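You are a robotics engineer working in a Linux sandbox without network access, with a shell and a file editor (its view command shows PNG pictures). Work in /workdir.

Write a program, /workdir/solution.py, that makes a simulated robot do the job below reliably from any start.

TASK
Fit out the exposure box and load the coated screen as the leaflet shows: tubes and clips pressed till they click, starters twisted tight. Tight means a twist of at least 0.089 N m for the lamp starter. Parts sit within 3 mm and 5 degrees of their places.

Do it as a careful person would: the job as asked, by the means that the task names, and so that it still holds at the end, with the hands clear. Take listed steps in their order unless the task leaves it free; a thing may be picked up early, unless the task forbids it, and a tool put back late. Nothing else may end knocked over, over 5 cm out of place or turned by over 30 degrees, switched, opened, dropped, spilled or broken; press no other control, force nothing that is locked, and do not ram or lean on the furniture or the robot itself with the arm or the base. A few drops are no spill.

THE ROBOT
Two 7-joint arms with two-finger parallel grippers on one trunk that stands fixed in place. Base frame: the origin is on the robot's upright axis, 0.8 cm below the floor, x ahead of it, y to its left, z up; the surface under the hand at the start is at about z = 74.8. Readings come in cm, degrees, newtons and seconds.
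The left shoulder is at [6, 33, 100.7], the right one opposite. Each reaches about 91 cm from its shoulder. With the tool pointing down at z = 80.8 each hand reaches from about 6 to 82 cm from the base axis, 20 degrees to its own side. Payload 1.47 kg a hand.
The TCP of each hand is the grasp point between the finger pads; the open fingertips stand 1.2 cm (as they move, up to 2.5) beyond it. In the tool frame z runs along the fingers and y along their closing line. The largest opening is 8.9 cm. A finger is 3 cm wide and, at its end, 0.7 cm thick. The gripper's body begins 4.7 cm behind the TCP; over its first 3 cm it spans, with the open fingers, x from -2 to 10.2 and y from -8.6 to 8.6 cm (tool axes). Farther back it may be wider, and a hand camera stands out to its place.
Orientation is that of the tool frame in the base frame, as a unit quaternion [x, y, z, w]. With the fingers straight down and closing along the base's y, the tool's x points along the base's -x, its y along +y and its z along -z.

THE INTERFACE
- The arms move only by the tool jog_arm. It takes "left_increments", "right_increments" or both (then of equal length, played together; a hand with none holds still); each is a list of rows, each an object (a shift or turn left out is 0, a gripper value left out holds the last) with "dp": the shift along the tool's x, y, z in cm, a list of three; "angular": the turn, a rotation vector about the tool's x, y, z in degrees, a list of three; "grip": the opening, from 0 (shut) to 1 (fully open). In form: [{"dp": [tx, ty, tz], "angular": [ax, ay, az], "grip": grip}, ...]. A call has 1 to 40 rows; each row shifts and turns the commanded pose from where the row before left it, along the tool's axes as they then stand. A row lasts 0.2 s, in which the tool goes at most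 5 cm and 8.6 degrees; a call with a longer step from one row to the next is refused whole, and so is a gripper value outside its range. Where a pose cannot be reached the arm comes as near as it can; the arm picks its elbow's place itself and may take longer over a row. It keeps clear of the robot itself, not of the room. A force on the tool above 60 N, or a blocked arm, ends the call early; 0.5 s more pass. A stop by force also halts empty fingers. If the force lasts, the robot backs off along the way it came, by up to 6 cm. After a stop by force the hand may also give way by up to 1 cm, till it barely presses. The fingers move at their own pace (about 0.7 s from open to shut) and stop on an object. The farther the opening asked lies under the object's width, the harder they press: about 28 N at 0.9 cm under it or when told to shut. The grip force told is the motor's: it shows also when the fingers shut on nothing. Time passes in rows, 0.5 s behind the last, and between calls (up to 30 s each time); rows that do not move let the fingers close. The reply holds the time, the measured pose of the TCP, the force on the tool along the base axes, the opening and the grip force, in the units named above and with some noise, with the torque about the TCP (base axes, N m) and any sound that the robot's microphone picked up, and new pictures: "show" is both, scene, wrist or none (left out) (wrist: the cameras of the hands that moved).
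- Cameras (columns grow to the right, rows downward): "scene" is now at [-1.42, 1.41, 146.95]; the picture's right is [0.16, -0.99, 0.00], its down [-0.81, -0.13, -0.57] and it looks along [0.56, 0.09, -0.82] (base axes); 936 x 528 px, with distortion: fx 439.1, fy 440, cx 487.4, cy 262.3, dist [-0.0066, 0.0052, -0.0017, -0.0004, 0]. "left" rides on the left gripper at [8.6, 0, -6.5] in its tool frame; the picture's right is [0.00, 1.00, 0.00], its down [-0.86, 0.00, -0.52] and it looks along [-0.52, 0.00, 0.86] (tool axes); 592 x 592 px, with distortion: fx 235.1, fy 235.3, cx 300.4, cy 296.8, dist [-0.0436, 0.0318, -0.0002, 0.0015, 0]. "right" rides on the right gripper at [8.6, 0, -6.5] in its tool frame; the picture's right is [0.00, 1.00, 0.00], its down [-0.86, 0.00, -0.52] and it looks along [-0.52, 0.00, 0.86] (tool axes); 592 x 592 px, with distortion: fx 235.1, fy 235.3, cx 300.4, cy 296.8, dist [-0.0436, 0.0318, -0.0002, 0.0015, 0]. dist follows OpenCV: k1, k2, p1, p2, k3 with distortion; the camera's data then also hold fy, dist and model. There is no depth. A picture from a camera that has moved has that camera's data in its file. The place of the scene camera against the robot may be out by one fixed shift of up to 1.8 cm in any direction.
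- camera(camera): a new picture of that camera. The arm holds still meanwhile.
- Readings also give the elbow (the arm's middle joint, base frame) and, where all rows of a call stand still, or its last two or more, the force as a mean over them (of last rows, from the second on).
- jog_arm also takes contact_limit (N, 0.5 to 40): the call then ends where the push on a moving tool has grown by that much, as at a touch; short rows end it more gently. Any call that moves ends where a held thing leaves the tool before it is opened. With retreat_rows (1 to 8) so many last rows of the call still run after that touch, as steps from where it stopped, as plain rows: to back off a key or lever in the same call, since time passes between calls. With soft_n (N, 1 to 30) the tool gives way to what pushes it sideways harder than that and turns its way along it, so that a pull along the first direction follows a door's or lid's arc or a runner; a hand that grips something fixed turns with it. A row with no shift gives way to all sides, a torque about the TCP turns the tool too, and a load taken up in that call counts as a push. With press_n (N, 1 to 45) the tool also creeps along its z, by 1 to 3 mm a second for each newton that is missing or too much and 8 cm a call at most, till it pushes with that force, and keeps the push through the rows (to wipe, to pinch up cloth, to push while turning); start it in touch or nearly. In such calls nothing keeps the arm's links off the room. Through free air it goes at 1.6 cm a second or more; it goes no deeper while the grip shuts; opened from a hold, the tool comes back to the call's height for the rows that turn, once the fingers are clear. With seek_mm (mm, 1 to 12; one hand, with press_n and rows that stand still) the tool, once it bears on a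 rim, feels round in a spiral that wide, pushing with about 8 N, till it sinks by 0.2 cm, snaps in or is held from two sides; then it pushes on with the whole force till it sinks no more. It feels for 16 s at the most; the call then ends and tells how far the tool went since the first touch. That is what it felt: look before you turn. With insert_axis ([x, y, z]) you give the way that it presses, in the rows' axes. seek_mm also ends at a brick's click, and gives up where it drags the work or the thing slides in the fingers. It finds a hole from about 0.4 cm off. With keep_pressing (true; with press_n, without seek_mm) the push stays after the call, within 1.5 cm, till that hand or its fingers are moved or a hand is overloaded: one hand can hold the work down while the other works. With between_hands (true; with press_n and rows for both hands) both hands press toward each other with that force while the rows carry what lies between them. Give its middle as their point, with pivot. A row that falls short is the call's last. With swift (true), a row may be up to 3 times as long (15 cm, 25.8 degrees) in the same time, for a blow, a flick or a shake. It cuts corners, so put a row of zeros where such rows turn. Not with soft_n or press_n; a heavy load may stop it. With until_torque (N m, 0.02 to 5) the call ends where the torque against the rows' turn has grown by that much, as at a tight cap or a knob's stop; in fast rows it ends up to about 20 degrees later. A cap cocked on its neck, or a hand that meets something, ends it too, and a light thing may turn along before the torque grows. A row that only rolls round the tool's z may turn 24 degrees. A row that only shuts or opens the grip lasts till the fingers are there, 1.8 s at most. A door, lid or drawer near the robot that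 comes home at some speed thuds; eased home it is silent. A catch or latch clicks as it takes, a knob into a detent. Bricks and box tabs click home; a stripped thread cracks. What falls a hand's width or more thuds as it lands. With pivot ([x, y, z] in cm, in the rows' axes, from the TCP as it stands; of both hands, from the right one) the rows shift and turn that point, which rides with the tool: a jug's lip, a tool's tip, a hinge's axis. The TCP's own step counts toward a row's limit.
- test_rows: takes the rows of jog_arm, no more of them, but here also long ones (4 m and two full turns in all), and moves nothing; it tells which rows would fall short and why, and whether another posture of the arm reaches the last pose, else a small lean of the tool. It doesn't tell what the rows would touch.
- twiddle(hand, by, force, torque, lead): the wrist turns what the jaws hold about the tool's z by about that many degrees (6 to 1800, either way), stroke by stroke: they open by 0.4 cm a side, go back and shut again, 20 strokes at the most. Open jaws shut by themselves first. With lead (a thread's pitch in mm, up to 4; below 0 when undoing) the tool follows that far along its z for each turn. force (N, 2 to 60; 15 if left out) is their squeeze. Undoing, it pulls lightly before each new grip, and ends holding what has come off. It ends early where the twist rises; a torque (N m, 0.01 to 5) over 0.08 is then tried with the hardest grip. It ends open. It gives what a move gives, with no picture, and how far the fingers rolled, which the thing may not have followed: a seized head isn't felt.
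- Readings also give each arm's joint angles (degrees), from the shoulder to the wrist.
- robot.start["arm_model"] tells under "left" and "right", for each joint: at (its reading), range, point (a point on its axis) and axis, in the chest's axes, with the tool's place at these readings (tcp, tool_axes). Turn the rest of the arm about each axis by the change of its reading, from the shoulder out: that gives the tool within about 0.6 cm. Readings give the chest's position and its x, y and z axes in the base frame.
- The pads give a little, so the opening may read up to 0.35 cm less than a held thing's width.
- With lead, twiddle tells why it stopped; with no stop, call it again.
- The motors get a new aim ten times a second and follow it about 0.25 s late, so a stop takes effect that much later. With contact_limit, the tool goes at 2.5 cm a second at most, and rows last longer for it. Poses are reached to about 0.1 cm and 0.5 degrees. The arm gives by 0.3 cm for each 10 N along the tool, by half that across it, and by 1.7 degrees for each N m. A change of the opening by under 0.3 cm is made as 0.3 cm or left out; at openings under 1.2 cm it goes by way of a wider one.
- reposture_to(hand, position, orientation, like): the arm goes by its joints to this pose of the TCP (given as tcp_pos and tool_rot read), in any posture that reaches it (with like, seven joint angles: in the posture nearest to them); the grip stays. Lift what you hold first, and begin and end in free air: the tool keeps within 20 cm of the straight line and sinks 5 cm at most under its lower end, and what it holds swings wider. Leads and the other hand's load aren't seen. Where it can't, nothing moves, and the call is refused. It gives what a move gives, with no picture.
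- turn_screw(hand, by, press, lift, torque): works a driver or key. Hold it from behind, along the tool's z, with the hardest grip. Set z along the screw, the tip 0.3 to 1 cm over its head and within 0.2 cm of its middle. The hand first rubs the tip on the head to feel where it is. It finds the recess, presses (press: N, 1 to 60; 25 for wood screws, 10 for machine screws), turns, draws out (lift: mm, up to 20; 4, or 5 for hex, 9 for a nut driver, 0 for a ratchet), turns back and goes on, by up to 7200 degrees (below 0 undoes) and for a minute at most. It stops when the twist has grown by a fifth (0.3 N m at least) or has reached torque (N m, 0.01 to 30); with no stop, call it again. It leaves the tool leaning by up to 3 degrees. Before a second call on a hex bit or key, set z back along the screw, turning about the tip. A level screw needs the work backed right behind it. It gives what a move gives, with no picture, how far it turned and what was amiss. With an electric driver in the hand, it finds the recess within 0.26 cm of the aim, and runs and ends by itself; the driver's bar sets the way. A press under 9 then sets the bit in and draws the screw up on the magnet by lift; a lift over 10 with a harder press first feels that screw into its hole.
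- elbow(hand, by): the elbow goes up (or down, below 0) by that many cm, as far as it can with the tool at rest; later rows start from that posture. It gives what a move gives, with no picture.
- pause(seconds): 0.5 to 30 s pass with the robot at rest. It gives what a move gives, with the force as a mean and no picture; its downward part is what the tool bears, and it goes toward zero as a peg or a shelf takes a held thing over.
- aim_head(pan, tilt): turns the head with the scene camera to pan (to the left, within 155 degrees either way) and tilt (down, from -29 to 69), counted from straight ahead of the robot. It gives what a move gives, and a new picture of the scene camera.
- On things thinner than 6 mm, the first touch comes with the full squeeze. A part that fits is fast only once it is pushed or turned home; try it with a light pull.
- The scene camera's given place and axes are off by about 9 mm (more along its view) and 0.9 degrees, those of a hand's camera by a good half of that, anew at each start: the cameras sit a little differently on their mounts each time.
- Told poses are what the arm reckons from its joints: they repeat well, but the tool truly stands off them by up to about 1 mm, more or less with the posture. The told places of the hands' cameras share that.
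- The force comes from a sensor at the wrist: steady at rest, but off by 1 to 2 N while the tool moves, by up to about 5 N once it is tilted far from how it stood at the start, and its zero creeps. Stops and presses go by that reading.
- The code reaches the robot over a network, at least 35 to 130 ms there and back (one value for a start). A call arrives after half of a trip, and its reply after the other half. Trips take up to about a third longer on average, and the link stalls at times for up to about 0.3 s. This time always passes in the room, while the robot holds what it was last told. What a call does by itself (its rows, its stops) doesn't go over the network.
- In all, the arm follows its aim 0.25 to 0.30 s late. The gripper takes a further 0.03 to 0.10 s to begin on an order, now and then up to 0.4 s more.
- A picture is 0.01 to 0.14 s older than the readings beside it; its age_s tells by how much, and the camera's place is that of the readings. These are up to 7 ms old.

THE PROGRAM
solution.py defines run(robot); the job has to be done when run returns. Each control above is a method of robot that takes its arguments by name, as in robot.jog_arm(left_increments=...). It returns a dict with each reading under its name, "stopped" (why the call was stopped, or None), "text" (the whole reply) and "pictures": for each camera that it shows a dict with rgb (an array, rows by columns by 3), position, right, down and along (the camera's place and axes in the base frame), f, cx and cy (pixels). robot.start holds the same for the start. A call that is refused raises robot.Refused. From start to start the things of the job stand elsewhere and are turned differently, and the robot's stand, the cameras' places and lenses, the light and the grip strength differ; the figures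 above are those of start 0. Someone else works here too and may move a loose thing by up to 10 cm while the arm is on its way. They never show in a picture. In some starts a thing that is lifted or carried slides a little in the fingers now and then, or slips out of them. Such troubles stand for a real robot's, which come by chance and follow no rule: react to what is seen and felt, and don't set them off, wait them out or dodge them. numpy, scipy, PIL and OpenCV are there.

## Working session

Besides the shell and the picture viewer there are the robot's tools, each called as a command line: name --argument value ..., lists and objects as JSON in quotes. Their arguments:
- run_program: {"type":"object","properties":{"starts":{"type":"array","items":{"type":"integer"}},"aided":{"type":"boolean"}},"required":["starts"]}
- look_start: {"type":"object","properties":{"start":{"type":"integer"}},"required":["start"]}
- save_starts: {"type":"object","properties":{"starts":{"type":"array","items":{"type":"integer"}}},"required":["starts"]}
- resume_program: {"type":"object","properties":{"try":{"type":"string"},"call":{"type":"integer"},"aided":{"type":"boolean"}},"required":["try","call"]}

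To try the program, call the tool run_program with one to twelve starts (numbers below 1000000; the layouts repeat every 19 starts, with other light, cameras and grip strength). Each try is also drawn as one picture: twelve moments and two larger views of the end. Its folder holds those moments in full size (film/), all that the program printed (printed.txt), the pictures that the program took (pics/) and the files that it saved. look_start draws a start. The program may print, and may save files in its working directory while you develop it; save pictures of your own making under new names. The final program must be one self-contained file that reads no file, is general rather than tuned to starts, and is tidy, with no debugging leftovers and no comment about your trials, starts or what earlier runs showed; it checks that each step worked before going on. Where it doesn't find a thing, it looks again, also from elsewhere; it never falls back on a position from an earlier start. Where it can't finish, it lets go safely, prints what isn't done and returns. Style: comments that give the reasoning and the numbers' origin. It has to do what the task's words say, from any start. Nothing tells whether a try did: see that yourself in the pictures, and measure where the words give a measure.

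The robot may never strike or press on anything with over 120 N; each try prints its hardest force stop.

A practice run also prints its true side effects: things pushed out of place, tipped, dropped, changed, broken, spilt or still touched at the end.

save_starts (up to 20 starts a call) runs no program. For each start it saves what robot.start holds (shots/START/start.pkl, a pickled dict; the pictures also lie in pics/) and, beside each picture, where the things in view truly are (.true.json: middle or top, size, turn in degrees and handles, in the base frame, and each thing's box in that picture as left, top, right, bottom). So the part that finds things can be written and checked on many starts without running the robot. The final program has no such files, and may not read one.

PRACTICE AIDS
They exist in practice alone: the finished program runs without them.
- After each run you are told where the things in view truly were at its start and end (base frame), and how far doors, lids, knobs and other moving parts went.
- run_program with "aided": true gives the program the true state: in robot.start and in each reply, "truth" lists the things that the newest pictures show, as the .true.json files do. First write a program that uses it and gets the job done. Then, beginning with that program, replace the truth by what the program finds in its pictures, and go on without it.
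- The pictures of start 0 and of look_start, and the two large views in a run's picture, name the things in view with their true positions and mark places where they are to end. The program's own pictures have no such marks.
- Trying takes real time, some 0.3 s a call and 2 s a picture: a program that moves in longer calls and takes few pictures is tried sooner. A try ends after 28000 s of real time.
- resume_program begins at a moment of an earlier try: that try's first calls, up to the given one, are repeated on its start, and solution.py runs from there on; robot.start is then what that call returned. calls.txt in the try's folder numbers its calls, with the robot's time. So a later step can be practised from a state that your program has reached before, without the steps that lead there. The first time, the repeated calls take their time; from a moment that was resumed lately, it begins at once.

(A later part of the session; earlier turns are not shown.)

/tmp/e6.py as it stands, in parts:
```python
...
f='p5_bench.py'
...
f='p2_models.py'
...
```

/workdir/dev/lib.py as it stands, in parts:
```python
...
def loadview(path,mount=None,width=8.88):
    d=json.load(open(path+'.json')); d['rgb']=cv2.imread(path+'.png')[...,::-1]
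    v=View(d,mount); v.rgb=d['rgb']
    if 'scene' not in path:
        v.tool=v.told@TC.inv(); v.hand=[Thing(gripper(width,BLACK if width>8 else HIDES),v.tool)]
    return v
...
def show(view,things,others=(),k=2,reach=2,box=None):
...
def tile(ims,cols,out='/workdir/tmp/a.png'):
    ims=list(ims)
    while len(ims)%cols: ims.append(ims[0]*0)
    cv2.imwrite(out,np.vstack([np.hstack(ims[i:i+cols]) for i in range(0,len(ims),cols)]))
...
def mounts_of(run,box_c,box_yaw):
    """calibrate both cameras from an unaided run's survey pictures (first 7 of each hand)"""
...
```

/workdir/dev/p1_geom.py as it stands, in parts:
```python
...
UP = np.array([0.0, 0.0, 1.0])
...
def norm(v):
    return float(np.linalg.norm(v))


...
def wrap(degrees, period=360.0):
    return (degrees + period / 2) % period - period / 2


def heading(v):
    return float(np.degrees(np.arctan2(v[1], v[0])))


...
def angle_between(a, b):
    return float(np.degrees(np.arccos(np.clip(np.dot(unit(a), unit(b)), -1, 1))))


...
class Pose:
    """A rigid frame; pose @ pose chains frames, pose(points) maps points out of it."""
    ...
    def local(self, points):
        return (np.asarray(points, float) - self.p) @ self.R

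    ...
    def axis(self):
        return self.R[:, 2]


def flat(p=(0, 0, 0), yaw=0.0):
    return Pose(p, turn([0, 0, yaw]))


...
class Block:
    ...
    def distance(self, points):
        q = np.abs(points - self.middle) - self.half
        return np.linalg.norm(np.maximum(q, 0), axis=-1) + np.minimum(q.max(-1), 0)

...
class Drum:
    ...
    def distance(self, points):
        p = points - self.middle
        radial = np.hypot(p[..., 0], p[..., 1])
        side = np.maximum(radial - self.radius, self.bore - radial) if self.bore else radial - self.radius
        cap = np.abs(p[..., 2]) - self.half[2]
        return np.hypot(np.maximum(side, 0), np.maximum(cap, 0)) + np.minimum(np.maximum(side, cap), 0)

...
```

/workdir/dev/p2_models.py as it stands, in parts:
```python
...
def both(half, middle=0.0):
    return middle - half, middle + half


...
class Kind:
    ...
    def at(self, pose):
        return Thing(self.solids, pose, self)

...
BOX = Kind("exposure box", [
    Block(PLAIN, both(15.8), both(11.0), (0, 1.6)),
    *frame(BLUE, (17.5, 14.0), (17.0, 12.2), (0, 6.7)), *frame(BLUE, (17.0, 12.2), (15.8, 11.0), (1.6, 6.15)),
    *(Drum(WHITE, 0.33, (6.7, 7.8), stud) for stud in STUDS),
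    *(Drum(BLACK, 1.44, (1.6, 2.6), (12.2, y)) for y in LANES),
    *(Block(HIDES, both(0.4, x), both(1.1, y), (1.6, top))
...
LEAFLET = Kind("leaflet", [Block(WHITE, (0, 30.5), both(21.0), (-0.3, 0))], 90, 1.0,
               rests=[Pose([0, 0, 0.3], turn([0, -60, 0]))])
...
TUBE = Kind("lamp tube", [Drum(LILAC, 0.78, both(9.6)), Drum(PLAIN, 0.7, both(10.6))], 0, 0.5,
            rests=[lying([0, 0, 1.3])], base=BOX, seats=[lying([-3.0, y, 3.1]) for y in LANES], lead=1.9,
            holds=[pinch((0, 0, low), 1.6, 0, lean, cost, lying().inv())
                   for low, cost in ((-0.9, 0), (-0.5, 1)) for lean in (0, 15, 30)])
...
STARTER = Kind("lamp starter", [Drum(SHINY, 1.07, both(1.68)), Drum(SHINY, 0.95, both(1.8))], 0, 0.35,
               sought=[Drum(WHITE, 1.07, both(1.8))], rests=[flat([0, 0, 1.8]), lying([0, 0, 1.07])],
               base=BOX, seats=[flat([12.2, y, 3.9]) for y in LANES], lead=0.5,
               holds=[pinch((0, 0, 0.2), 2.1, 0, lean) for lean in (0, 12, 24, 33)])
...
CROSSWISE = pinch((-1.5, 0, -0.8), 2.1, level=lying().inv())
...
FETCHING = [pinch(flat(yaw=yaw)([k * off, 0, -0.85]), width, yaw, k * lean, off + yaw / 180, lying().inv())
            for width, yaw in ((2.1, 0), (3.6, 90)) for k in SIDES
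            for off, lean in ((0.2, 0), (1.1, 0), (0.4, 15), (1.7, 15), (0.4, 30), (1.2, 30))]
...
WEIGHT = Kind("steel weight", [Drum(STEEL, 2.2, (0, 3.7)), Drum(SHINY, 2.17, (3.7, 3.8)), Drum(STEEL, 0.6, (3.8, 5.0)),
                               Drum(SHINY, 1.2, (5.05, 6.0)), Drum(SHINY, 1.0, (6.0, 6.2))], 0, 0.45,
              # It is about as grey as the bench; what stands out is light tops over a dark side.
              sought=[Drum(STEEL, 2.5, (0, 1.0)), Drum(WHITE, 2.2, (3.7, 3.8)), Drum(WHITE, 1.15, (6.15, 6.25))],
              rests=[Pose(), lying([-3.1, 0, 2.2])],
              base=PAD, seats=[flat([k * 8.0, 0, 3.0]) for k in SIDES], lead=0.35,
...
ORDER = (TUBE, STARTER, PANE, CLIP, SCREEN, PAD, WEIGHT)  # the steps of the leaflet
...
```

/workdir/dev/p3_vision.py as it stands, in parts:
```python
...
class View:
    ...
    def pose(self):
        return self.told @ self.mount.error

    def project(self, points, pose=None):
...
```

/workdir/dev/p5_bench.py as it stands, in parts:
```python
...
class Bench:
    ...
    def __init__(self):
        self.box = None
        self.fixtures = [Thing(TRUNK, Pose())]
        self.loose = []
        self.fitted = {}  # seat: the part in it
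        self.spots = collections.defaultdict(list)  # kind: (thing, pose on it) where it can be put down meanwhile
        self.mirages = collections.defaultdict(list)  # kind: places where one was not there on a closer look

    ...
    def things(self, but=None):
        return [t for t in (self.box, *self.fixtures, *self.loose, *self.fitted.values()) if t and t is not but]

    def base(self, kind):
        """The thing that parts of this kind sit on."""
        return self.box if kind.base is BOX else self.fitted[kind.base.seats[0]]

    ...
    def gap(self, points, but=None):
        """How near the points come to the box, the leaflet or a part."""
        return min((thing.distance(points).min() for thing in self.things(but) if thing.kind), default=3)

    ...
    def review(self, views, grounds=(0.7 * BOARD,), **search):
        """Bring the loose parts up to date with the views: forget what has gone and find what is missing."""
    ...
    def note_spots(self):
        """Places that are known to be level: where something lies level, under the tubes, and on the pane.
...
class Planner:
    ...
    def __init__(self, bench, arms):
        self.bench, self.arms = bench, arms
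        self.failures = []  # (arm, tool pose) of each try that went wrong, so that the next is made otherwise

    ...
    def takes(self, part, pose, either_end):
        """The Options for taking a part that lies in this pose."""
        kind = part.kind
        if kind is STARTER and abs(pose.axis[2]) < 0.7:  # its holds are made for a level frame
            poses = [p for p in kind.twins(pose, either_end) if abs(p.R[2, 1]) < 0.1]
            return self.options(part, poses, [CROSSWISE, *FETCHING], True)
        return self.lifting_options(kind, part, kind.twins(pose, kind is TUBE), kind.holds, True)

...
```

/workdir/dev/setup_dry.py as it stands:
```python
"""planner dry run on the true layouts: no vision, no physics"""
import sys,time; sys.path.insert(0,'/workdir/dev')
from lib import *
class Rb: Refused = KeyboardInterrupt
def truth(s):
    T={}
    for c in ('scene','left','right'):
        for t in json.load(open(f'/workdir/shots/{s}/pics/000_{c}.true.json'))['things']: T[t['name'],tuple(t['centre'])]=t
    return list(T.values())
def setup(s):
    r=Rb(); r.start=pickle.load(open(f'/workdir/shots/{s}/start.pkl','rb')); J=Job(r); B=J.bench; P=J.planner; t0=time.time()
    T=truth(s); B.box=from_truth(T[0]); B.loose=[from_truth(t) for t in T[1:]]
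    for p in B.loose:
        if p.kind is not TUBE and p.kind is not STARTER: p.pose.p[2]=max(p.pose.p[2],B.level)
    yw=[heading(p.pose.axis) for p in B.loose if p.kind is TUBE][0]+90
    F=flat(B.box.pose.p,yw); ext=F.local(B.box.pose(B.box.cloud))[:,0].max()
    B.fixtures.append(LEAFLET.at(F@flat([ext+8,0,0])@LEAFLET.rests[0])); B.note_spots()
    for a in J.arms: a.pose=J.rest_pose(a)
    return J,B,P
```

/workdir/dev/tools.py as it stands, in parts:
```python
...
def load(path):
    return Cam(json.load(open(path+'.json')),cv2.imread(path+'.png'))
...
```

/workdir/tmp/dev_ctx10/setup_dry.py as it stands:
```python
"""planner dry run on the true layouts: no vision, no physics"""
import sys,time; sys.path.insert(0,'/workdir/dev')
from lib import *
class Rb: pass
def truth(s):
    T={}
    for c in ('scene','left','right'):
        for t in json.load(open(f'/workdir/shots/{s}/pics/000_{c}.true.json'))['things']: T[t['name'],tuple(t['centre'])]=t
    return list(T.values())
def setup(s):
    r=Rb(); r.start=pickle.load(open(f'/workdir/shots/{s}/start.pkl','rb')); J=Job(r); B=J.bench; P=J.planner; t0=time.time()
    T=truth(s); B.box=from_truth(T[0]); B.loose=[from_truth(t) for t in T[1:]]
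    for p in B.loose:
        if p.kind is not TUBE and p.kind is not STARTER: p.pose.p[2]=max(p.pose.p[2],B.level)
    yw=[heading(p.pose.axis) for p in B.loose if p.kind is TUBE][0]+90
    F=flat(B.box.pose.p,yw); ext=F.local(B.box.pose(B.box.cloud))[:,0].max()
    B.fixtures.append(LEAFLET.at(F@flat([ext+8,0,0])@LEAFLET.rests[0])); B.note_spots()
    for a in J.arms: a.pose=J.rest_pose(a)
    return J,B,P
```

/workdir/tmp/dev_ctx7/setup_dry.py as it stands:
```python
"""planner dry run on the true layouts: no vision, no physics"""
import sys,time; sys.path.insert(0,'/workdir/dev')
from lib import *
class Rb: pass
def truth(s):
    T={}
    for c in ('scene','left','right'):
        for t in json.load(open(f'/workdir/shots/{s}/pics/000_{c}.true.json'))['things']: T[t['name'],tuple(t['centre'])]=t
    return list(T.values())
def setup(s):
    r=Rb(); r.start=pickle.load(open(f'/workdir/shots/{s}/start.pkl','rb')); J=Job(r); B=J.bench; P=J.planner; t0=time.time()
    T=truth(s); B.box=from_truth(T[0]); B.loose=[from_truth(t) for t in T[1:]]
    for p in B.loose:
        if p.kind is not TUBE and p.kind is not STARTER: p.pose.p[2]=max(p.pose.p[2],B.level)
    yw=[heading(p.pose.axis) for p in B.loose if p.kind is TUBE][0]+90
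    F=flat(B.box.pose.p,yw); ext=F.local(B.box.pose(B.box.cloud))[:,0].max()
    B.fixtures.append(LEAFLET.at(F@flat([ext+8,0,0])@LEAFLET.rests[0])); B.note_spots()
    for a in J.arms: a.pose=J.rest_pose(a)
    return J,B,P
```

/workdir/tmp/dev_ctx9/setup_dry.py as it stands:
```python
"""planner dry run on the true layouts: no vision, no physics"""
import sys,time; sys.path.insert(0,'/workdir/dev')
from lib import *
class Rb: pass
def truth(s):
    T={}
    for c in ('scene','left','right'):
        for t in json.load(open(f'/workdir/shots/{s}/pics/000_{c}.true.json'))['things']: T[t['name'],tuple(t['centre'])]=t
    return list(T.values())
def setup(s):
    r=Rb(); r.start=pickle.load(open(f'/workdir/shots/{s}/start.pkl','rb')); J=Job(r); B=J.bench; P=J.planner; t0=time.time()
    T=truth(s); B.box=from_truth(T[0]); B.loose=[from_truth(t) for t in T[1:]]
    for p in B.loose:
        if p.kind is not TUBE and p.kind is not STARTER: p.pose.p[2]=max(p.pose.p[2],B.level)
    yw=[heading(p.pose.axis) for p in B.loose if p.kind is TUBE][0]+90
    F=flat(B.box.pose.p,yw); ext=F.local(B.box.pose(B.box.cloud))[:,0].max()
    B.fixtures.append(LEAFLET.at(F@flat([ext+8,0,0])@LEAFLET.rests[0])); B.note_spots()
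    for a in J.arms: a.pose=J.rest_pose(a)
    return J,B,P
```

```bash
cd /workdir; cat dev/p4_arm.py; cat tmp/chk.py | head -40
```

```text
# ---------------------------------------------------------------- the arms

FULL_OPENING = 8.9
STILL = {"dp": [0, 0, 0]}
STIFFNESS = vec(90, 90, 40)  # N per cm: the arm's 67 across and 33 along, and some more to keep it calm
ROW_SHIFT, ROW_TURN = 4.0, 8.0  # a little under a row's limits of 5 cm and 8.6 degrees


class Trouble(Exception):
    """A step did not work out; `place` tells where to look, if not where work was last done."""

    def __init__(self, what, place=None):
        super().__init__(what)
        self.place = place


class Arm:
    """One arm: its kinematics, its latest readings and its moves."""

    def __init__(self, robot, side):
        self.robot, self.side = robot, side
        model, start = robot.start["arm_model"][side], robot.start
        chest = Pose(start["chest position"], np.array(start["chest axes"], float).T)
        self.points, self.axes = chest(model["point"]), unit(model["axis"]) @ chest.R.T
        self.zero, self.limits = vec(*model["at"]), np.array(model["range"], float)
        self.tool = chest @ Pose(model["tcp"], np.array(model["tool_axes"], float).T)
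        self.shoulder = self.points[0]
        self.sign = 1 if side == "left" else -1  # the arms mirror each other
        self.mount = Mount()
        self.part = self.hold = self.grasp = None  # what it holds, how, and that part's pose in the tool frame
        self.unloaded = np.zeros((2, 3))
        self.clicked = False
        self.read(start)

    def read(self, reply):
        side = self.side
        self.pose = Pose(reply[side + "_tcp_pos"], Rotation.from_quat(reply[side + "_tool_rot"]).as_matrix())
        self.wrench = np.array([reply[side + "_force"], reply[side + "_moment"]], float)
        self.push, self.moment = self.wrench - self.unloaded @ self.pose.R.T
        self.width, self.joints = reply[side + "_grip_width"], vec(*reply[side + "_joint angles"])
        self.clicked |= bool(re.search("heard.*(snap|click)", reply["text"]))
        if self.part:
            self.part.pose = self.pose @ self.grasp
        return reply

    # -- kinematics, for many postures at once

    def chain(self, joints):
        """The joints' points and axes and the tool's place and axes."""
        n = len(joints)
        R, shift = np.tile(np.eye(3), (n, 1, 1)), np.zeros((n, 3))
        points, axes = np.empty((n, 7, 3)), np.empty((n, 7, 3))
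        for j, angle in enumerate(np.radians(joints - self.zero).T):
            points[:, j], axes[:, j] = R @ self.points[j] + shift, R @ self.axes[j]
            K = np.cross(np.eye(3), self.axes[j])
            R = R @ (np.eye(3) + np.sin(angle)[:, None, None] * K + (1 - np.cos(angle))[:, None, None] * (K @ K))
            shift = points[:, j] - R @ self.points[j]
        return points, axes, R @ self.tool.p + shift, R @ self.tool.R

    def bearings(self, poses):
        """The camera's yaw counted from the arm's outward direction, 0 to 360 degrees.

        The last joint is at its stop near 0 and 360, so no move may cross there."""
        out, R = np.array([p.p - self.shoulder for p in poses]), np.array([p.R for p in poses])
        yaw = np.arctan2(-R[:, 1, 0] - R[:, 0, 1], R[:, 1, 1] - R[:, 0, 0])
        return np.degrees(yaw - np.arctan2(out[:, 1], out[:, 0])) % 360

    def polar(self, radius, azimuth, z, bearing=180.0, *lean):
        """A tool pose told from the shoulder."""
        p = flat(self.shoulder, azimuth)([radius, 0, 0])
        return aimed([p[0], p[1], z], azimuth + bearing, lean or (0, 0))

    def solve(self, poses):
        """Elbow-up joint angles for each pose, and how many degrees each has to spare.

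        Damped least squares, from a half-stretched posture that points toward the pose."""
        goal, wanted = np.array([p.p for p in poses]), np.array([p.R for p in poses])
        joints = np.tile(vec(0, 15, 0, 95, 0, 75, 0), (len(poses), 1))
        out, bearing = goal - 20 * wanted[:, :, 2] - self.shoulder, self.bearings(poses)
        joints[:, 0] = -self.sign * np.degrees(np.arctan2(out[:, 1], out[:, 0]))
        joints[:, 6] = self.sign * (bearing - 180)
        free = [0, 1, 3, 4, 5, 6]  # the third joint stays at 0, which keeps the elbow up
        for _ in range(14):
            points, axes, p, R = self.chain(joints)
            spin = 0.5 * np.cross(R, wanted, axis=1).sum(2)
            miss = np.c_[goal - p, 30 * spin]  # a radian counts as 30 cm
            J = np.concatenate([np.cross(axes, p[:, None] - points), 30 * axes], 2)[:, free]
            step = np.degrees(np.linalg.solve(J @ J.transpose(0, 2, 1) + 0.5 * np.eye(6), J @ miss[..., None])[..., 0])
            joints[:, free] += step / np.maximum(np.abs(step).max(1, keepdims=True) / 25, 1)
        # The robot places the elbow by itself, so its joints may differ from these by some 12 degrees.
        spare = np.minimum(joints - self.limits[:, 0], self.limits[:, 1] - joints).min(1) - 12
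        # The elbow is straight at 23 degrees and the wrist at 0; both are kept well bent.
        spare = np.min([spare, joints[:, 3] - 42, joints[:, 5] - 18, 158 - np.abs(bearing - 180)], 0)
        return joints, np.where(np.linalg.norm(miss, axis=1) < 0.2, spare, -90.0)

    # -- moves

    def rows(self, poses, shift=ROW_SHIFT, turning=ROW_TURN):
        """Rows that lead from where the tool is through the poses."""
        rows, last = [], self.pose
        for pose in poses:
            way, spin = pose.p - last.p, turn_of(last.R.T @ pose.R)
            n = int(max(norm(way) / shift, norm(spin) / turning)) + 1
            for k in range(n):
                axes = last.R @ turn(spin * k / n)
                rows.append({"dp": (way @ axes / n).tolist(), "angular": (spin / n).tolist()})
            last = pose
        return rows

    def jog(self, rows, **options):
        """Play rows, 40 to a call. The pads give by 0.35 cm; fingers that close by twice that have lost the part."""
        for k in range(0, len(rows), 40):
            reply = self.read(self.robot.jog_arm(**{self.side + "_increments": rows[k:k + 40]}, **options))
            if self.part and self.width < self.hold.width - 0.7:
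                part = self.let_go()
                raise Trouble(f"the {part.kind.name} slipped out of the fingers", part.pose.p)
            if reply["stopped"]:
                break
        return reply

    def go(self, *poses, shift=ROW_SHIFT, turning=ROW_TURN, opening=None, **options):
        """Move through the poses; a new opening is taken half way, where the hand is farthest from everything."""
        rows = self.rows(poses, shift, turning)
        if opening is not None:
            rows[len(rows) // 2]["grip"] = min(opening / FULL_OPENING, 1.0)
        return self.jog(rows, **options)

    def grip(self, opening):
        return self.jog([{"grip": float(np.clip(opening / FULL_OPENING, 0, 1))}])

    def lever(self):
        """How far from its middle the part is held."""
        return norm(self.hold.tool(PINCH) - self.part.hull.middle)

    def let_go(self):
        """Forget the held part, and return it."""
        part, self.part = self.part, None
        return part

    def reposture(self, pose):
        """Go there by the joints, ending with the elbow up."""
        self.read(self.robot.reposture_to(hand=self.side, position=pose.p.tolist(),
                                          orientation=Rotation.from_matrix(pose.R).as_quat().tolist(),
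                                          like=self.solve([pose])[0][0].tolist()))

    def raise_elbow(self):
        """Left to itself the elbow wanders down to the side over many moves, till the arm locks."""
        now, best = self.chain(np.vstack([self.joints, self.solve([self.pose])[0]]))[0][:, 3, 2]
        if now < best - 1.2:
            self.read(self.robot.elbow(hand=self.side, by=20))

    def route(self, start, goal, tuck):
        """Poses that swing round the shoulder from start to goal.

        The turning is done no farther out than `tuck`, and never across the wrist's stop. A hand that
        leant out to reach far leans less as it comes in, or its wrist would lock straight."""
        marks = [vec(norm((p.p - self.shoulder)[:2]), heading(p.p - self.shoulder), p.p[2], *self.bearings([p]),
                     *yaw_and_lean(p)[1]) for p in (start, goal)]
        marks[1:1] = [mark * min(tuck / mark[0], 1) ** vec(1, 0, 0, 0, 2, 2) for mark in marks]
        poses = [self.polar(*marks[0])]
        for one, other in zip(marks, marks[1:]):
            change = other - one
            way = norm([change[0], max(one[0], other[0]) * np.radians(change[1]), change[2]])
            n = int(np.ceil(1.1 * max(way / ROW_SHIFT, norm([change[1] + change[3], *change[4:]]) / ROW_TURN)))
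            poses += [self.polar(*(one + change * (k + 1) / n)) for k in range(n)]
        return poses

    def row(self, step):
        """The row for a small shift and turn in base axes."""
        return {"dp": (step[:3] @ self.pose.R).tolist(), "angular": (step[3:] @ self.pose.R).tolist()}

    def nudge(self, shift, spin=(0, 0, 0)):
        """One small step, and two still rows for a steady force reading."""
        return self.jog([self.row(np.r_[shift, spin]), STILL, STILL])

    def settle(self, pose):
        """Take out what the joints' play (0.1 cm, 0.5 degrees) has left of a move, to less than half of that."""
        for _ in range(3):
            miss = self.pose.step_to(pose)
            if norm(miss[:3]) < 0.04 and norm(miss[3:]) < 0.25:
                break
            self.go(pose, shift=0.5, turning=2.0)

    def tare(self):
        """Count forces from now. The sensor's errors turn with the tool, so they are kept in its axes."""
        self.jog([STILL] * 3)
        self.unloaded = self.wrench @ self.pose.R
        self.push, self.moment = np.zeros((2, 3))

    def give(self):
        """The step by which the arm gives for each newton of upward push, as measured from 32 to 75 cm out.

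        It gives along the tool, and the whole arm turns up about the shoulder."""
        out = (self.pose.p - self.shoulder) * LEVEL
        return np.r_[out / 2000 + (0.045 + out @ out / 83000) * UP, np.cross(out, UP) / 700]

    def bear(self, more, sinking=0.0, spin=(0, 0, 0)):
        """One step in touch that adds so many newtons straight down, and gives way to any force from the side."""
        step = -more * self.give()
        self.nudge(step[:3] + self.push * LEVEL / STIFFNESS - sinking * UP, step[3:] + spin)

    def press(self, goal, force):
        """Sink toward a pose, and up to 1 cm past it, till the push is `force` or something clicks.

        In free air (under 1.2 N, the sensor's creep) each step is steered back onto the line. In touch
        each adds 2.5 N, too little to shift the light box. Returns how far above the goal it ended."""
        sank = 0.0
        for _ in range(40):
            miss = self.pose.step_to(goal)
            if self.push[2] > force or self.clicked or miss[2] > 1.0:
                break
            if norm(self.push) < 1.2:
                self.nudge([*miss[:2], -0.2], miss[3:])
            else:
                self.bear(min(2.5, force + 1 - self.push[2]), sank, miss[3:] / 2)
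                sank = np.clip(self.pose.step_to(goal)[2] - miss[2], 0, 0.1)
        return self.pose.p[2] - goal.p[2]

    def shove(self, force):
        """Push that hard for a moment. Far out the arm gives so much for it that it cannot be kept up past a call."""
        step = (self.push[2] - force) * self.give() / 6
        self.jog([self.row(step)] * 6 + [STILL] * 3 + [self.row(-step)] * 6 + [STILL] * 2)

    def relax(self):
        """Take the push off, or the hand would jump when the fingers open."""
        for _ in range(5):
            if self.push[2] < 4 and norm(self.push[:2]) < 2:
                break
            self.bear(0.7 * (2 - self.push[2]))

    def look(self):
        """A picture at rest; the still row makes it come with the pose that belongs to it."""
        picture = self.jog([STILL], show="wrist")["pictures"][self.side]
        pads = BLACK if self.width > 8 else HIDES  # wide open they show sharply; beside a part they shade it
        return View(picture, self.mount, [Thing(gripper(self.width, pads), self.pose)])
import numpy as np
# box, pane, screen, pad (x y z yaw); weights; clips; tubes; starters (x y z)
D={127:("62.2 8.9 77.0 -99;62.1 8.8 80.8 -99;62.1 8.8 80.9 -100;62.2 8.9 82.7 80","63.5 16.8 86.1;60.9 1.1 86.1","76.9 17.7 80.7;51.0 21.9 80.7;47.5 .2 80.7;73.3 -4.1 80.7","62.7 11.9 76.2;68.8 10.9 76.2;56.5 12.9 76.2","54.1 -2.1 76.9"),
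128:("57.5 32.6 78.4 -84;57.6 32.5 82.2 96;57.6 32.6 82.3 -84;57.5 32.6 84.1 96","58.5 24.5 87.5;56.7 40.5 87.5","69.4 44.9 82.2;43.4 42.2 82.2;71.7 23.0 82.2;45.6 20.3 82.2","63.4 36.2 77.6;51.1 34.9 77.6","64.9 21.1 78.3;52.6 19.8 78.3"),
129:("59.1 12.1 77.1 -3;59.0 12.0 80.9 -3;59.1 12.0 81.0 177;59.1 12.1 82.8 -4","67.2 11.5 86.2;51.2 12.7 86.2","70.9 24.5 80.9;47.4 -.4 80.9;69.3 -1.6 80.9;48.9 25.8 80.9","56.1 12.3 76.3;56.5 18.4 76.3;55.8 6.1 76.3","71.7 17.6 77.0"),
130:("46.4 29.4 77.5 -3;46.3 29.3 81.3 177;46.3 29.4 81.4 178;46.2 29.4 83.2 -2","38.2 29.6 86.6;54.3 29.0 86.6","57.9 42.0 81.2;36.0 42.9 81.2;56.8 15.8 81.2;34.8 16.8 81.2","43.6 35.7 76.7;43.4 29.5 76.7;43.1 23.3 76.7","58.8 35.0 77.4;58.3 22.6 77.4"),
131:("52.6 25.0 77.1 17;52.6 24.9 81.0 -163;52.7 25.0 81.0 17;52.6 24.9 82.9 17","60.3 27.3 86.2;45.0 22.7 86.2","38.3 34.3 80.9;67.0 15.6 80.9;59.4 40.7 80.9;45.9 9.2 80.9","48.0 30.0 76.3;49.8 24.1 76.3;51.6 18.2 76.3","62.5 34.4 77.0"),
132:("51.4 23.6 78.3 -87;51.3 23.7 82.1 -87;51.4 23.6 82.2 -88;51.4 23.6 84.0 92","51.1 31.6 87.4;51.6 15.6 87.4","64.0 35.1 82.0;65.0 13.2 82.0;37.8 34.0 82.0;38.8 12.0 82.0","57.4 26.8 77.5;45.1 26.3 77.5","58.1 11.7 78.2;51.9 11.4 78.2;45.7 11.1 78.2"),
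133:("46.5 22.1 78.7 -6;46.5 22.1 82.6 174;46.6 22.1 82.6 -6;46.5 22.1 84.5 -6","54.5 21.3 87.8;38.6 22.9 87.8","34.2 10.2 82.5;58.8 34.0 82.5;36.9 36.3 82.5;56.1 7.9 82.5","44.2 28.6 77.9;43.5 22.4 77.9;42.9 16.2 77.9","59.3 27.0 78.6"),
135:("62.8 26.4 78.7 170;62.8 26.4 82.6 171;62.8 26.4 82.6 171;62.9 26.5 84.5 -10","70.8 25.1 87.8;55.1 27.7 87.8","71.5 11.7 82.5;54.2 41.2 82.5;75.9 37.5 82.5;49.8 15.3 82.5","66.8 32.0 77.9;64.7 19.8 77.9","51.8 34.6 78.6;49.8 22.3 78.6"),
136:("62.5 14.6 77.5 156;62.6 14.7 81.3 156;62.6 14.6 81.4 -24;62.6 14.7 83.2 -24","69.9 11.4 86.6;55.4 18.1 86.6","77.9 22.0 81.3;57.9 31.1 81.3;67.1 -1.9 81.3;47.1 7.2 81.3","62.7 7.7 76.7;67.8 19.0 76.7","53.9 25.3 77.4;48.8 14.0 77.4"),
137:("62.3 -2.2 78.7 -12;62.4 -2.3 82.5 -12;62.4 -2.4 82.6 168;62.3 -2.4 84.4 168","70.3 -4.0 87.8;54.6 -.6 87.8","75.8 8.3 82.4;54.2 12.8 82.4;70.4 -17.3 82.4;48.9 -12.8 82.4","58.1 -7.7 77.9;60.7 4.4 77.9;59.4 -1.6 77.9","75.5 1.3 78.6"),
138:("59.6 11.3 77.5 168;59.6 11.2 81.3 168;59.7 11.2 81.4 168;59.6 11.2 83.2 -13","67.5 9.4 86.6;51.8 13.1 86.6","73.1 21.7 81.2;51.6 26.4 81.2;46.0 .8 81.2;67.5 -3.9 81.2","62.5 10.6 76.7;61.2 4.6 76.7;63.8 16.7 76.7","49.0 19.9 77.4;46.3 7.8 77.4;47.6 13.9 77.4"),
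139:("54.8 21.5 78.8 -94;54.8 21.5 82.7 86;54.8 21.5 82.7 -94;54.9 21.5 84.6 86","54.3 13.5 87.9;55.5 29.4 87.9","42.4 33.3 82.6;67.2 9.7 82.6;68.6 31.6 82.6;41.0 11.3 82.6","61.2 24.1 78.1;48.8 24.9 78.1","47.8 9.7 78.8;60.2 8.9 78.8")}
A=lambda s:np.array([[float(x) for x in r.split()] for r in s.split(';')])
S=[[(8,0),(-8,0)],[(j*11,k*13.1) for j in(-1,1) for k in(-1,1)],[(-3,y) for y in(-6.2,0,6.2)],[(12.2,y) for y in(-6.2,0,6.2)]]
for s,r in D.items():
    M=A(r[0]); b=M[0]
    def offs(i,yaw):
        a=np.radians(yaw); R=np.array([[np.cos(a),-np.sin(a)],[np.sin(a),np.cos(a)]]); L=(A(r[i+1])[:,:2]-b[:2])@R
        return np.linalg.norm(L[:,None]-np.array(S[i]),axis=2).min(1)
    yaw=min(b[3]+np.linspace(-.5,.5,11),key=lambda y:offs(1,y).sum())
    print(s,'pane/screen/pad',np.linalg.norm(M[1:,:2]-b[:2],axis=1).round(2),'deg',np.abs((M[1:,3]-b[3]+90)%180-90).max(),*('%s %.2f z%+.1f'%(n,offs(i,yaw).max(),(A(r[i+1])[:,2]-b[2]).max()) for i,n in enumerate(('weight','clip','tube','starter'))))
```

```bash
cd /workdir; export OMP_NUM_THREADS=1 OPENBLAS_NUM_THREADS=1; cat > tmp/t143.py <<'E'
import sys; sys.path.insert(0,'/workdir/dev')
from setup_dry import *
R='049_start143'
_,B0,M=mounts_of(R,(51.5,25.8,78.7),-83)
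J,B,P=setup(10); leaf=[f for f in B.fixtures if f.kind is LEAFLET]; B.__init__(); B.box=B0.box; B.fixtures+=leaf
def V(ns,w=8.88): return [loadview(g[:-4],M[g[:-4].split('_')[-1]],w) for n in ns for g in glob.glob('/workdir/data/%s/pics/%03d_*.png'%(R,n))]
def tell(): print([(p.kind.name[-4:],p.pose.p.round(2).tolist(),round(angle_between(p.pose.axis,UP)),round(heading(p.pose.axis))) for p in B.loose if p.kind in(STARTER,WEIGHT)])
def ops():
    for p in [p for p in B.loose if p.kind is STARTER]: print(p.pose.p,[(a.side,'X' if h is CROSSWISE else FETCHING.index(h) if h in FETCHING else 'top',round(o.cost,1),round(o.opening,1)) for (a,h),o in P.takes(p,p.pose,True).items()])
if __name__=='__main__':
    B.review(V([7,10,12,15,17,20,22,27,31,34,37,39,42,44])); B.note_spots(); print(B.level); tell(); ops()
    B.review(V([250,253,255]),[0.42,1.5,3,7],area=[both(15.6,60),both(15.6,0)],tumbled=True); tell(); ops()
    B.loose=[p for p in B.loose if p.kind is not STARTER]
    B.review(V([521,523,525]),[0.42,1.5,3,7],area=[both(15.6,60),both(15.6,7)],tumbled=True); tell(); ops()
    p=min((p for p in B.loose if p.kind is STARTER),key=lambda p:norm(p.pose.p[:2]-(64,7.2)))
    tile([cv2.getRectSubPix(show(v,[p],B.things(),k=4),(500,500),tuple(4*v.project(p.pose.p))) for v in V([521,523])+V([255])+V([425,428],3.7)],3)
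    pickle.dump([(t.kind.name,t.pose.p,t.pose.R) for t in [B.box]+B.loose],open('/workdir/tmp/s143.pkl','wb'))
E
time python3 tmp/t143.py
```

```text
74.63554653508399
[('ight', [62.19, 1.29, 75.38], 0, 156), ('ight', [62.62, -6.71, 75.36], 0, -118), ('rter', [56.48, -8.83, 77.06], 0, -35), ('rter', [59.15, 7.06, 75.72], 90, -62), ('rter', [56.91, -3.76, 76.35], 90, 10)]
[56.48 -8.83 77.06] [('right', 'top', np.float64(2.9), 3.7), ('left', 'top', np.float64(2.9), 3.7), ('right', 'top', np.float64(2.2), 3.7), ('left', 'top', np.float64(2.2), 3.7), ('left', 'top', np.float64(1.0), 3.7), ('right', 'top', np.float64(1.2), 3.7), ('left', 'top', np.float64(0.0), 3.7), ('right', 'top', np.float64(0.0), 3.7)]
[59.15  7.06 75.72] [('left', 7, np.float64(6.4), 3.7), ('right', 7, np.float64(6.0), 3.7), ('left', 9, np.float64(5.1), 3.7), ('right', 9, np.float64(4.3), 3.7), ('right', 1, np.float64(3.5), 3.7), ('left', 1, np.float64(3.3), 3.7), ('right', 'X', np.float64(1.2), 3.7), ('left', 'X', np.float64(1.0), 3.7)]
[56.91 -3.76 76.35] [('left', 4, np.float64(6.3), 3.7), ('left', 5, np.float64(5.7), 3.7), ('right', 9, np.float64(5.1), 3.7), ('left', 14, np.float64(4.6), 5.2), ('left', 11, np.float64(4.4), 3.7), ('right', 14, np.float64(4.4), 5.2), ('right', 20, np.float64(4.3), 5.2), ('left', 20, np.float64(4.1), 5.2), ('left', 13, np.float64(3.8), 5.2), ('right', 8, np.float64(3.8), 3.7), ('right', 19, np.float64(3.7), 5.2), ('left', 10, np.float64(3.7), 3.7), ('right', 13, np.float64(3.6), 5.2), ('left', 19, np.float64(3.5), 5.2), ('left', 3, np.float64(3.5), 3.7), ('left', 9, np.float64(3.2), 3.7), ('left', 7, np.float64(1.6), 3.7), ('left', 8, np.float64(2.0), 3.7), ('left', 18, np.float64(1.5), 5.2), ('left', 1, np.float64(1.9), 3.7), ('right', 12, np.float64(1.6), 5.2), ('right',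 1, np.float64(2.7), 3.7), ('right', 18, np.float64(1.7), 5.2), ('left', 2, np.float64(2.3), 3.7), ('left', 12, np.float64(1.8), 5.2), ('right', 2, np.float64(2.4), 3.7), ('left', 'X', np.float64(0.8), 3.7), ('right', 'X', np.float64(2.2), 3.7), ('right', 7, np.float64(1.5), 3.7), ('left', 6, np.float64(0.7), 3.7), ('left', 0, np.float64(0.7), 3.7), ('right', 0, np.float64(0.6), 3.7), ('right', 6, np.float64(0.6), 3.7)]
[('ight', [62.18, 1.21, 75.43], 0, -39), ('ight', [62.6, -6.78, 75.38], 0, -40), ('rter', [59.09, 7.01, 75.82], 90, -63), ('rter', [56.87, -3.83, 76.4], 90, 12), ('rter', [50.42, -7.52, 77.15], 0, -58)]
[59.09  7.01 75.82] [('left', 7, np.float64(6.2), 3.7), ('right', 7, np.float64(5.8), 3.7), ('left', 9, np.float64(4.7), 3.7), ('right', 9, np.float64(3.9), 3.7), ('right', 1, np.float64(3.3), 3.7), ('left', 1, np.float64(3.1), 3.7), ('right', 'X', np.float64(0.8), 3.7), ('left', 'X', np.float64(0.6), 3.7)]
[56.87 -3.83 76.4 ] [('left', 19, np.float64(3.4), 5.2), ('right', 13, np.float64(3.5), 5.2), ('right', 19, np.float64(3.6), 5.2), ('right', 9, np.float64(5.1), 3.7), ('left', 13, np.float64(3.7), 5.2), ('left', 5, np.float64(4.5), 3.7), ('left', 14, np.float64(4.5), 5.2), ('right', 20, np.float64(4.3), 5.2), ('right', 14, np.float64(4.3), 5.2), ('left', 11, np.float64(4.2), 3.7), ('left', 20, np.float64(4.1), 5.2), ('left', 4, np.float64(3.7), 3.7), ('right', 8, np.float64(3.6), 3.7), ('left', 10, np.float64(3.4), 3.7), ('left', 3, np.float64(3.4), 3.7), ('left', 7, np.float64(1.3), 3.7), ('left', 9, np.float64(3.1), 3.7), ('left', 8, np.float64(1.8), 3.7), ('left', 1, np.float64(1.5), 3.7), ('right', 1, np.float64(2.8), 3.7), ('left', 2, np.float64(2.1), 3.7), ('right', 2, np.float64(2.6), 3.7), ('left', 18, np.float64(1.4), 5.2), ('right', 12, np.float64(1.5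), 5.2), ('left', 'X', np.float64(0.9), 3.7), ('right', 18, np.float64(1.6), 5.2), ('right', 'X', np.float64(2.1), 3.7), ('left', 12, np.float64(1.7), 5.2), ('right', 7, np.float64(1.2), 3.7), ('left', 6, np.float64(0.4), 3.7), ('left', 0, np.float64(0.4), 3.7), ('right', 6, np.float64(0.3), 3.7), ('right', 0, np.float64(0.3), 3.7)]
[50.42 -7.52 77.15] [('right', 'top', np.float64(3.0), 3.7), ('left', 'top', np.float64(2.9), 3.7), ('left', 'top', np.float64(2.2), 3.7), ('right', 'top', np.float64(2.2), 3.7), ('left', 'top', np.float64(1.1), 3.7), ('right', 'top', np.float64(1.2), 3.7), ('left', 'top', np.float64(0.0), 3.7), ('right', 'top', np.float64(0.0), 3.7)]
[('ight', [62.44, 1.44, 75.52], 0, 142), ('ight', [62.79, -6.54, 75.49], 0, 155), ('rter', [59.16, 14.48, 78.58], 0, -95), ('rter', [46.89, 13.0, 78.58], 0, 13), ('rter', [63.95, 7.18, 75.79], 90, -48)]
[59.16 14.48 78.58] [('left', 'top', np.float64(2.9), 3.7), ('right', 'top', np.float64(2.9), 3.7), ('left', 'top', np.float64(2.2), 3.7), ('right', 'top', np.float64(2.1), 3.7), ('right', 'top', np.float64(1.1), 3.7), ('left', 'top', np.float64(1.1), 3.7), ('left', 'top', np.float64(0.1), 3.7)]
[46.89 13.   78.58] [('right', 'top', np.float64(2.9), 3.7), ('left', 'top', np.float64(3.0), 3.7), ('left', 'top', np.float64(2.2), 3.7), ('left', 'top', np.float64(1.3), 3.7), ('right', 'top', np.float64(2.2), 3.7), ('left', 'top', np.float64(0.1), 3.7), ('right', 'top', np.float64(1.1), 3.7), ('right', 'top', np.float64(0.1), 3.7)]
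[63.95  7.18 75.79] []
real	0m46.601s
user	0m46.422s
sys	0m0.208s
```

View /workdir/tmp/a.png

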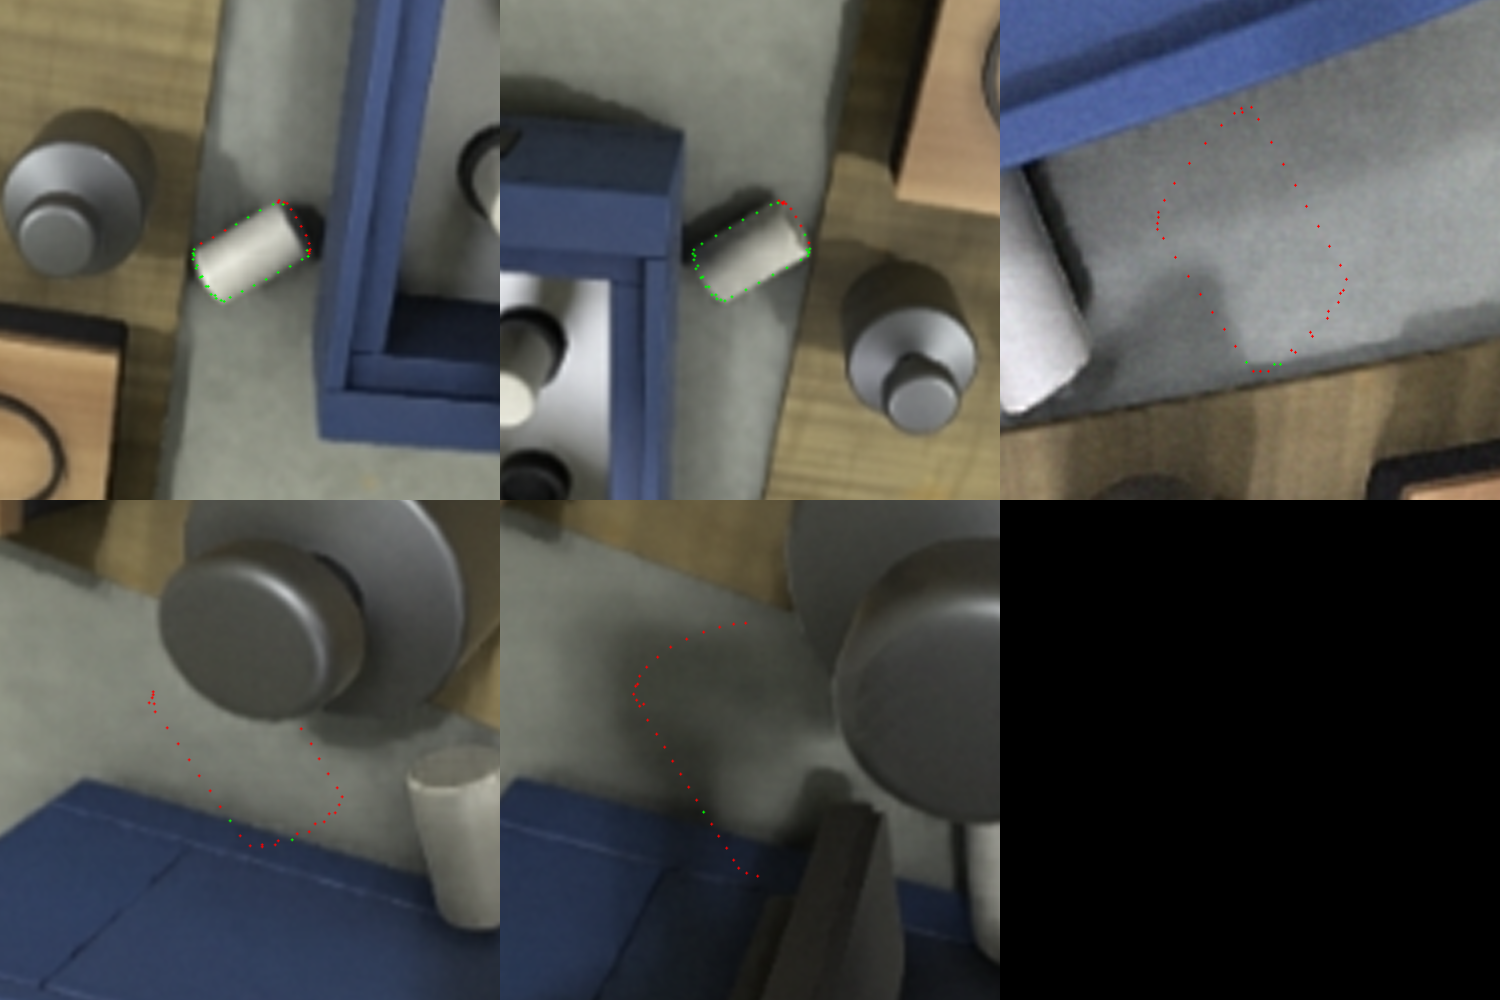

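```bash
cd /workdir; export OMP_NUM_THREADS=1 OPENBLAS_NUM_THREADS=1; cat > tmp/t143b.py <<'E'
import sys; sys.path.insert(0,'/workdir/dev')
from setup_dry import *
J,B,P=setup(10)
K={k.name:k for k in ORDER+(BOX,)}
T=[K[n].at(Pose(p,R)) for n,p,R in pickle.load(open('/workdir/tmp/s143.pkl','rb'))]
B.box=T[0]; B.loose=[t for t in T[1:] if t.kind is not TUBE]
p=min((p for p in B.loose if p.kind is STARTER),key=lambda p:norm(p.pose.p[:2]-(64,7.2)))
for o in B.loose[:]:
    if o is p: continue
    d=o.distance(p.pose.p[None])[0]
    if d<10:
        B.loose.remove(o); print(o.kind.name,round(d,1),[(a.side,'X' if h is CROSSWISE else FETCHING.index(h),float(round(x.cost,1))) for (a,h),x in P.takes(p,p.pose,True).items()]); B.loose.append(o)
E
python3 tmp/t143b.py
cat > dev/mc2.py <<'E'
"""mc2.py KIND n layouts : put a part of that kind anywhere within 10 cm; has it a take? and once one/all neighbours are gone?"""
import sys; sys.path.insert(0,'/workdir/dev')
from setup_dry import *
kind=eval(sys.argv[1]); N=int(sys.argv[2]); rng=np.random.default_rng(0); tot=0; C=collections.Counter()
for s in map(int,sys.argv[3:]):
    J,B,P=setup(s)
    for k in ORDER[:ORDER.index(kind)]:
        B.loose=[p for p in B.loose if p.kind is not k]
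        for x in k.seats: B.fitted[x]=k.at(B.base(k).pose@x)
    parts=[p for p in B.loose if p.kind is kind]; rest=[p for p in B.loose if p.kind is not kind]; out=[]
    for n in range(N):
        p=parts[rng.integers(len(parts))]; xy=p.pose.p+flat(yaw=rng.uniform(0,360))([rng.uniform(0,10),0,0])
        q=kind.at(flat([*xy[:2],B.level+0.3],rng.uniform(0,360))@kind.rests[-1 if kind is STARTER and n%3 else 0])
        B.loose=rest+[q]
        if B.gap(q.pose(q.cloud),q)<0.1 or B.box.hull.distance(B.box.pose.local(q.pose.p))<0 or min(f.distance(q.pose.p[None]+UP*.9)[0] for f in B.fixtures)<1: continue
        tot+=1
        if P.takes(q,q.pose,True): continue
        freed=[]
        for o in rest:
            if o.distance(q.pose.p[None])[0]<8:
                B.loose=[x for x in rest if x is not o]+[q]
                if P.takes(q,q.pose,True): freed.append(o.kind.name[-4:])
        B.loose=[q]; key=tuple(sorted(set(freed))) or ('all' if P.takes(q,q.pose,True) else 'never')
        C[key]+=1; out.append((key,'lying' if abs(q.pose.axis[2])<.5 else 'up',float(round(B.box.distance(q.pose(q.cloud)).min(),1)),int(wrap(heading(q.pose.axis)-B.box.pose.yaw,90))))
    print(s,out,flush=True)
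print(kind.name,tot,C)
E
ls shots | tr '\n' ' '; (timeout 550 python3 dev/mc2.py STARTER 50 0 1 2 3 4 5 6 7 8 9 > tmp/m1.txt &  timeout 550 python3 dev/mc2.py STARTER 50 10 11 12 13 14 15 16 17 18 > tmp/m2.txt; wait); cat tmp/m1.txt tmp/m2.txt
```

```text
pressure pad 5.3 []
steel weight 3.5 [('left', 7, 9.6), ('right', 7, 8.8), ('right', 1, 6.2), ('left', 1, 4.4), ('right', 'X', 3.9), ('left', 'X', 2.0)]
lamp starter 7.3 []
0 1 10 11 12 13 14 15 16 17 18 2 3 4 5 6 7 8 9 0 [(('ight',), 'up', 15.0, 6), (('ight',), 'lying', 12.4, 43)]
1 []
2 []
3 []
4 [(('ight',), 'lying', 12.6, -12)]
5 [(('ight',), 'up', 10.1, 13)]
6 [(('ight',), 'lying', 0.6, 37), (('ight',), 'up', 2.9, 3), ('never', 'up', 0.4, 3), (('ight',), 'lying', 0.8, 35), (('ight',), 'up', 8.5, 3)]
7 []
8 []
9 []
lamp starter 398 Counter({('ight',): 8, 'never': 1})
10 [(('ight',), 'up', 11.6, -7)]
11 [(('ight',), 'up', 10.4, -14), (('ight',), 'up', 10.7, -14)]
12 [(('clip', 'ight'), 'lying', 20.1, 13)]
13 [(('clip', 'ight'), 'lying', 19.7, 18)]
14 [((' pad', 'ight'), 'lying', 15.8, 37), (('ight',), 'lying', 3.1, -2), (('clip',), 'lying', 20.6, -19)]
15 []
16 []
17 []
18 []
lamp starter 361 Counter({('ight',): 4, ('clip', 'ight'): 2, (' pad', 'ight'): 1, ('clip',): 1})
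```

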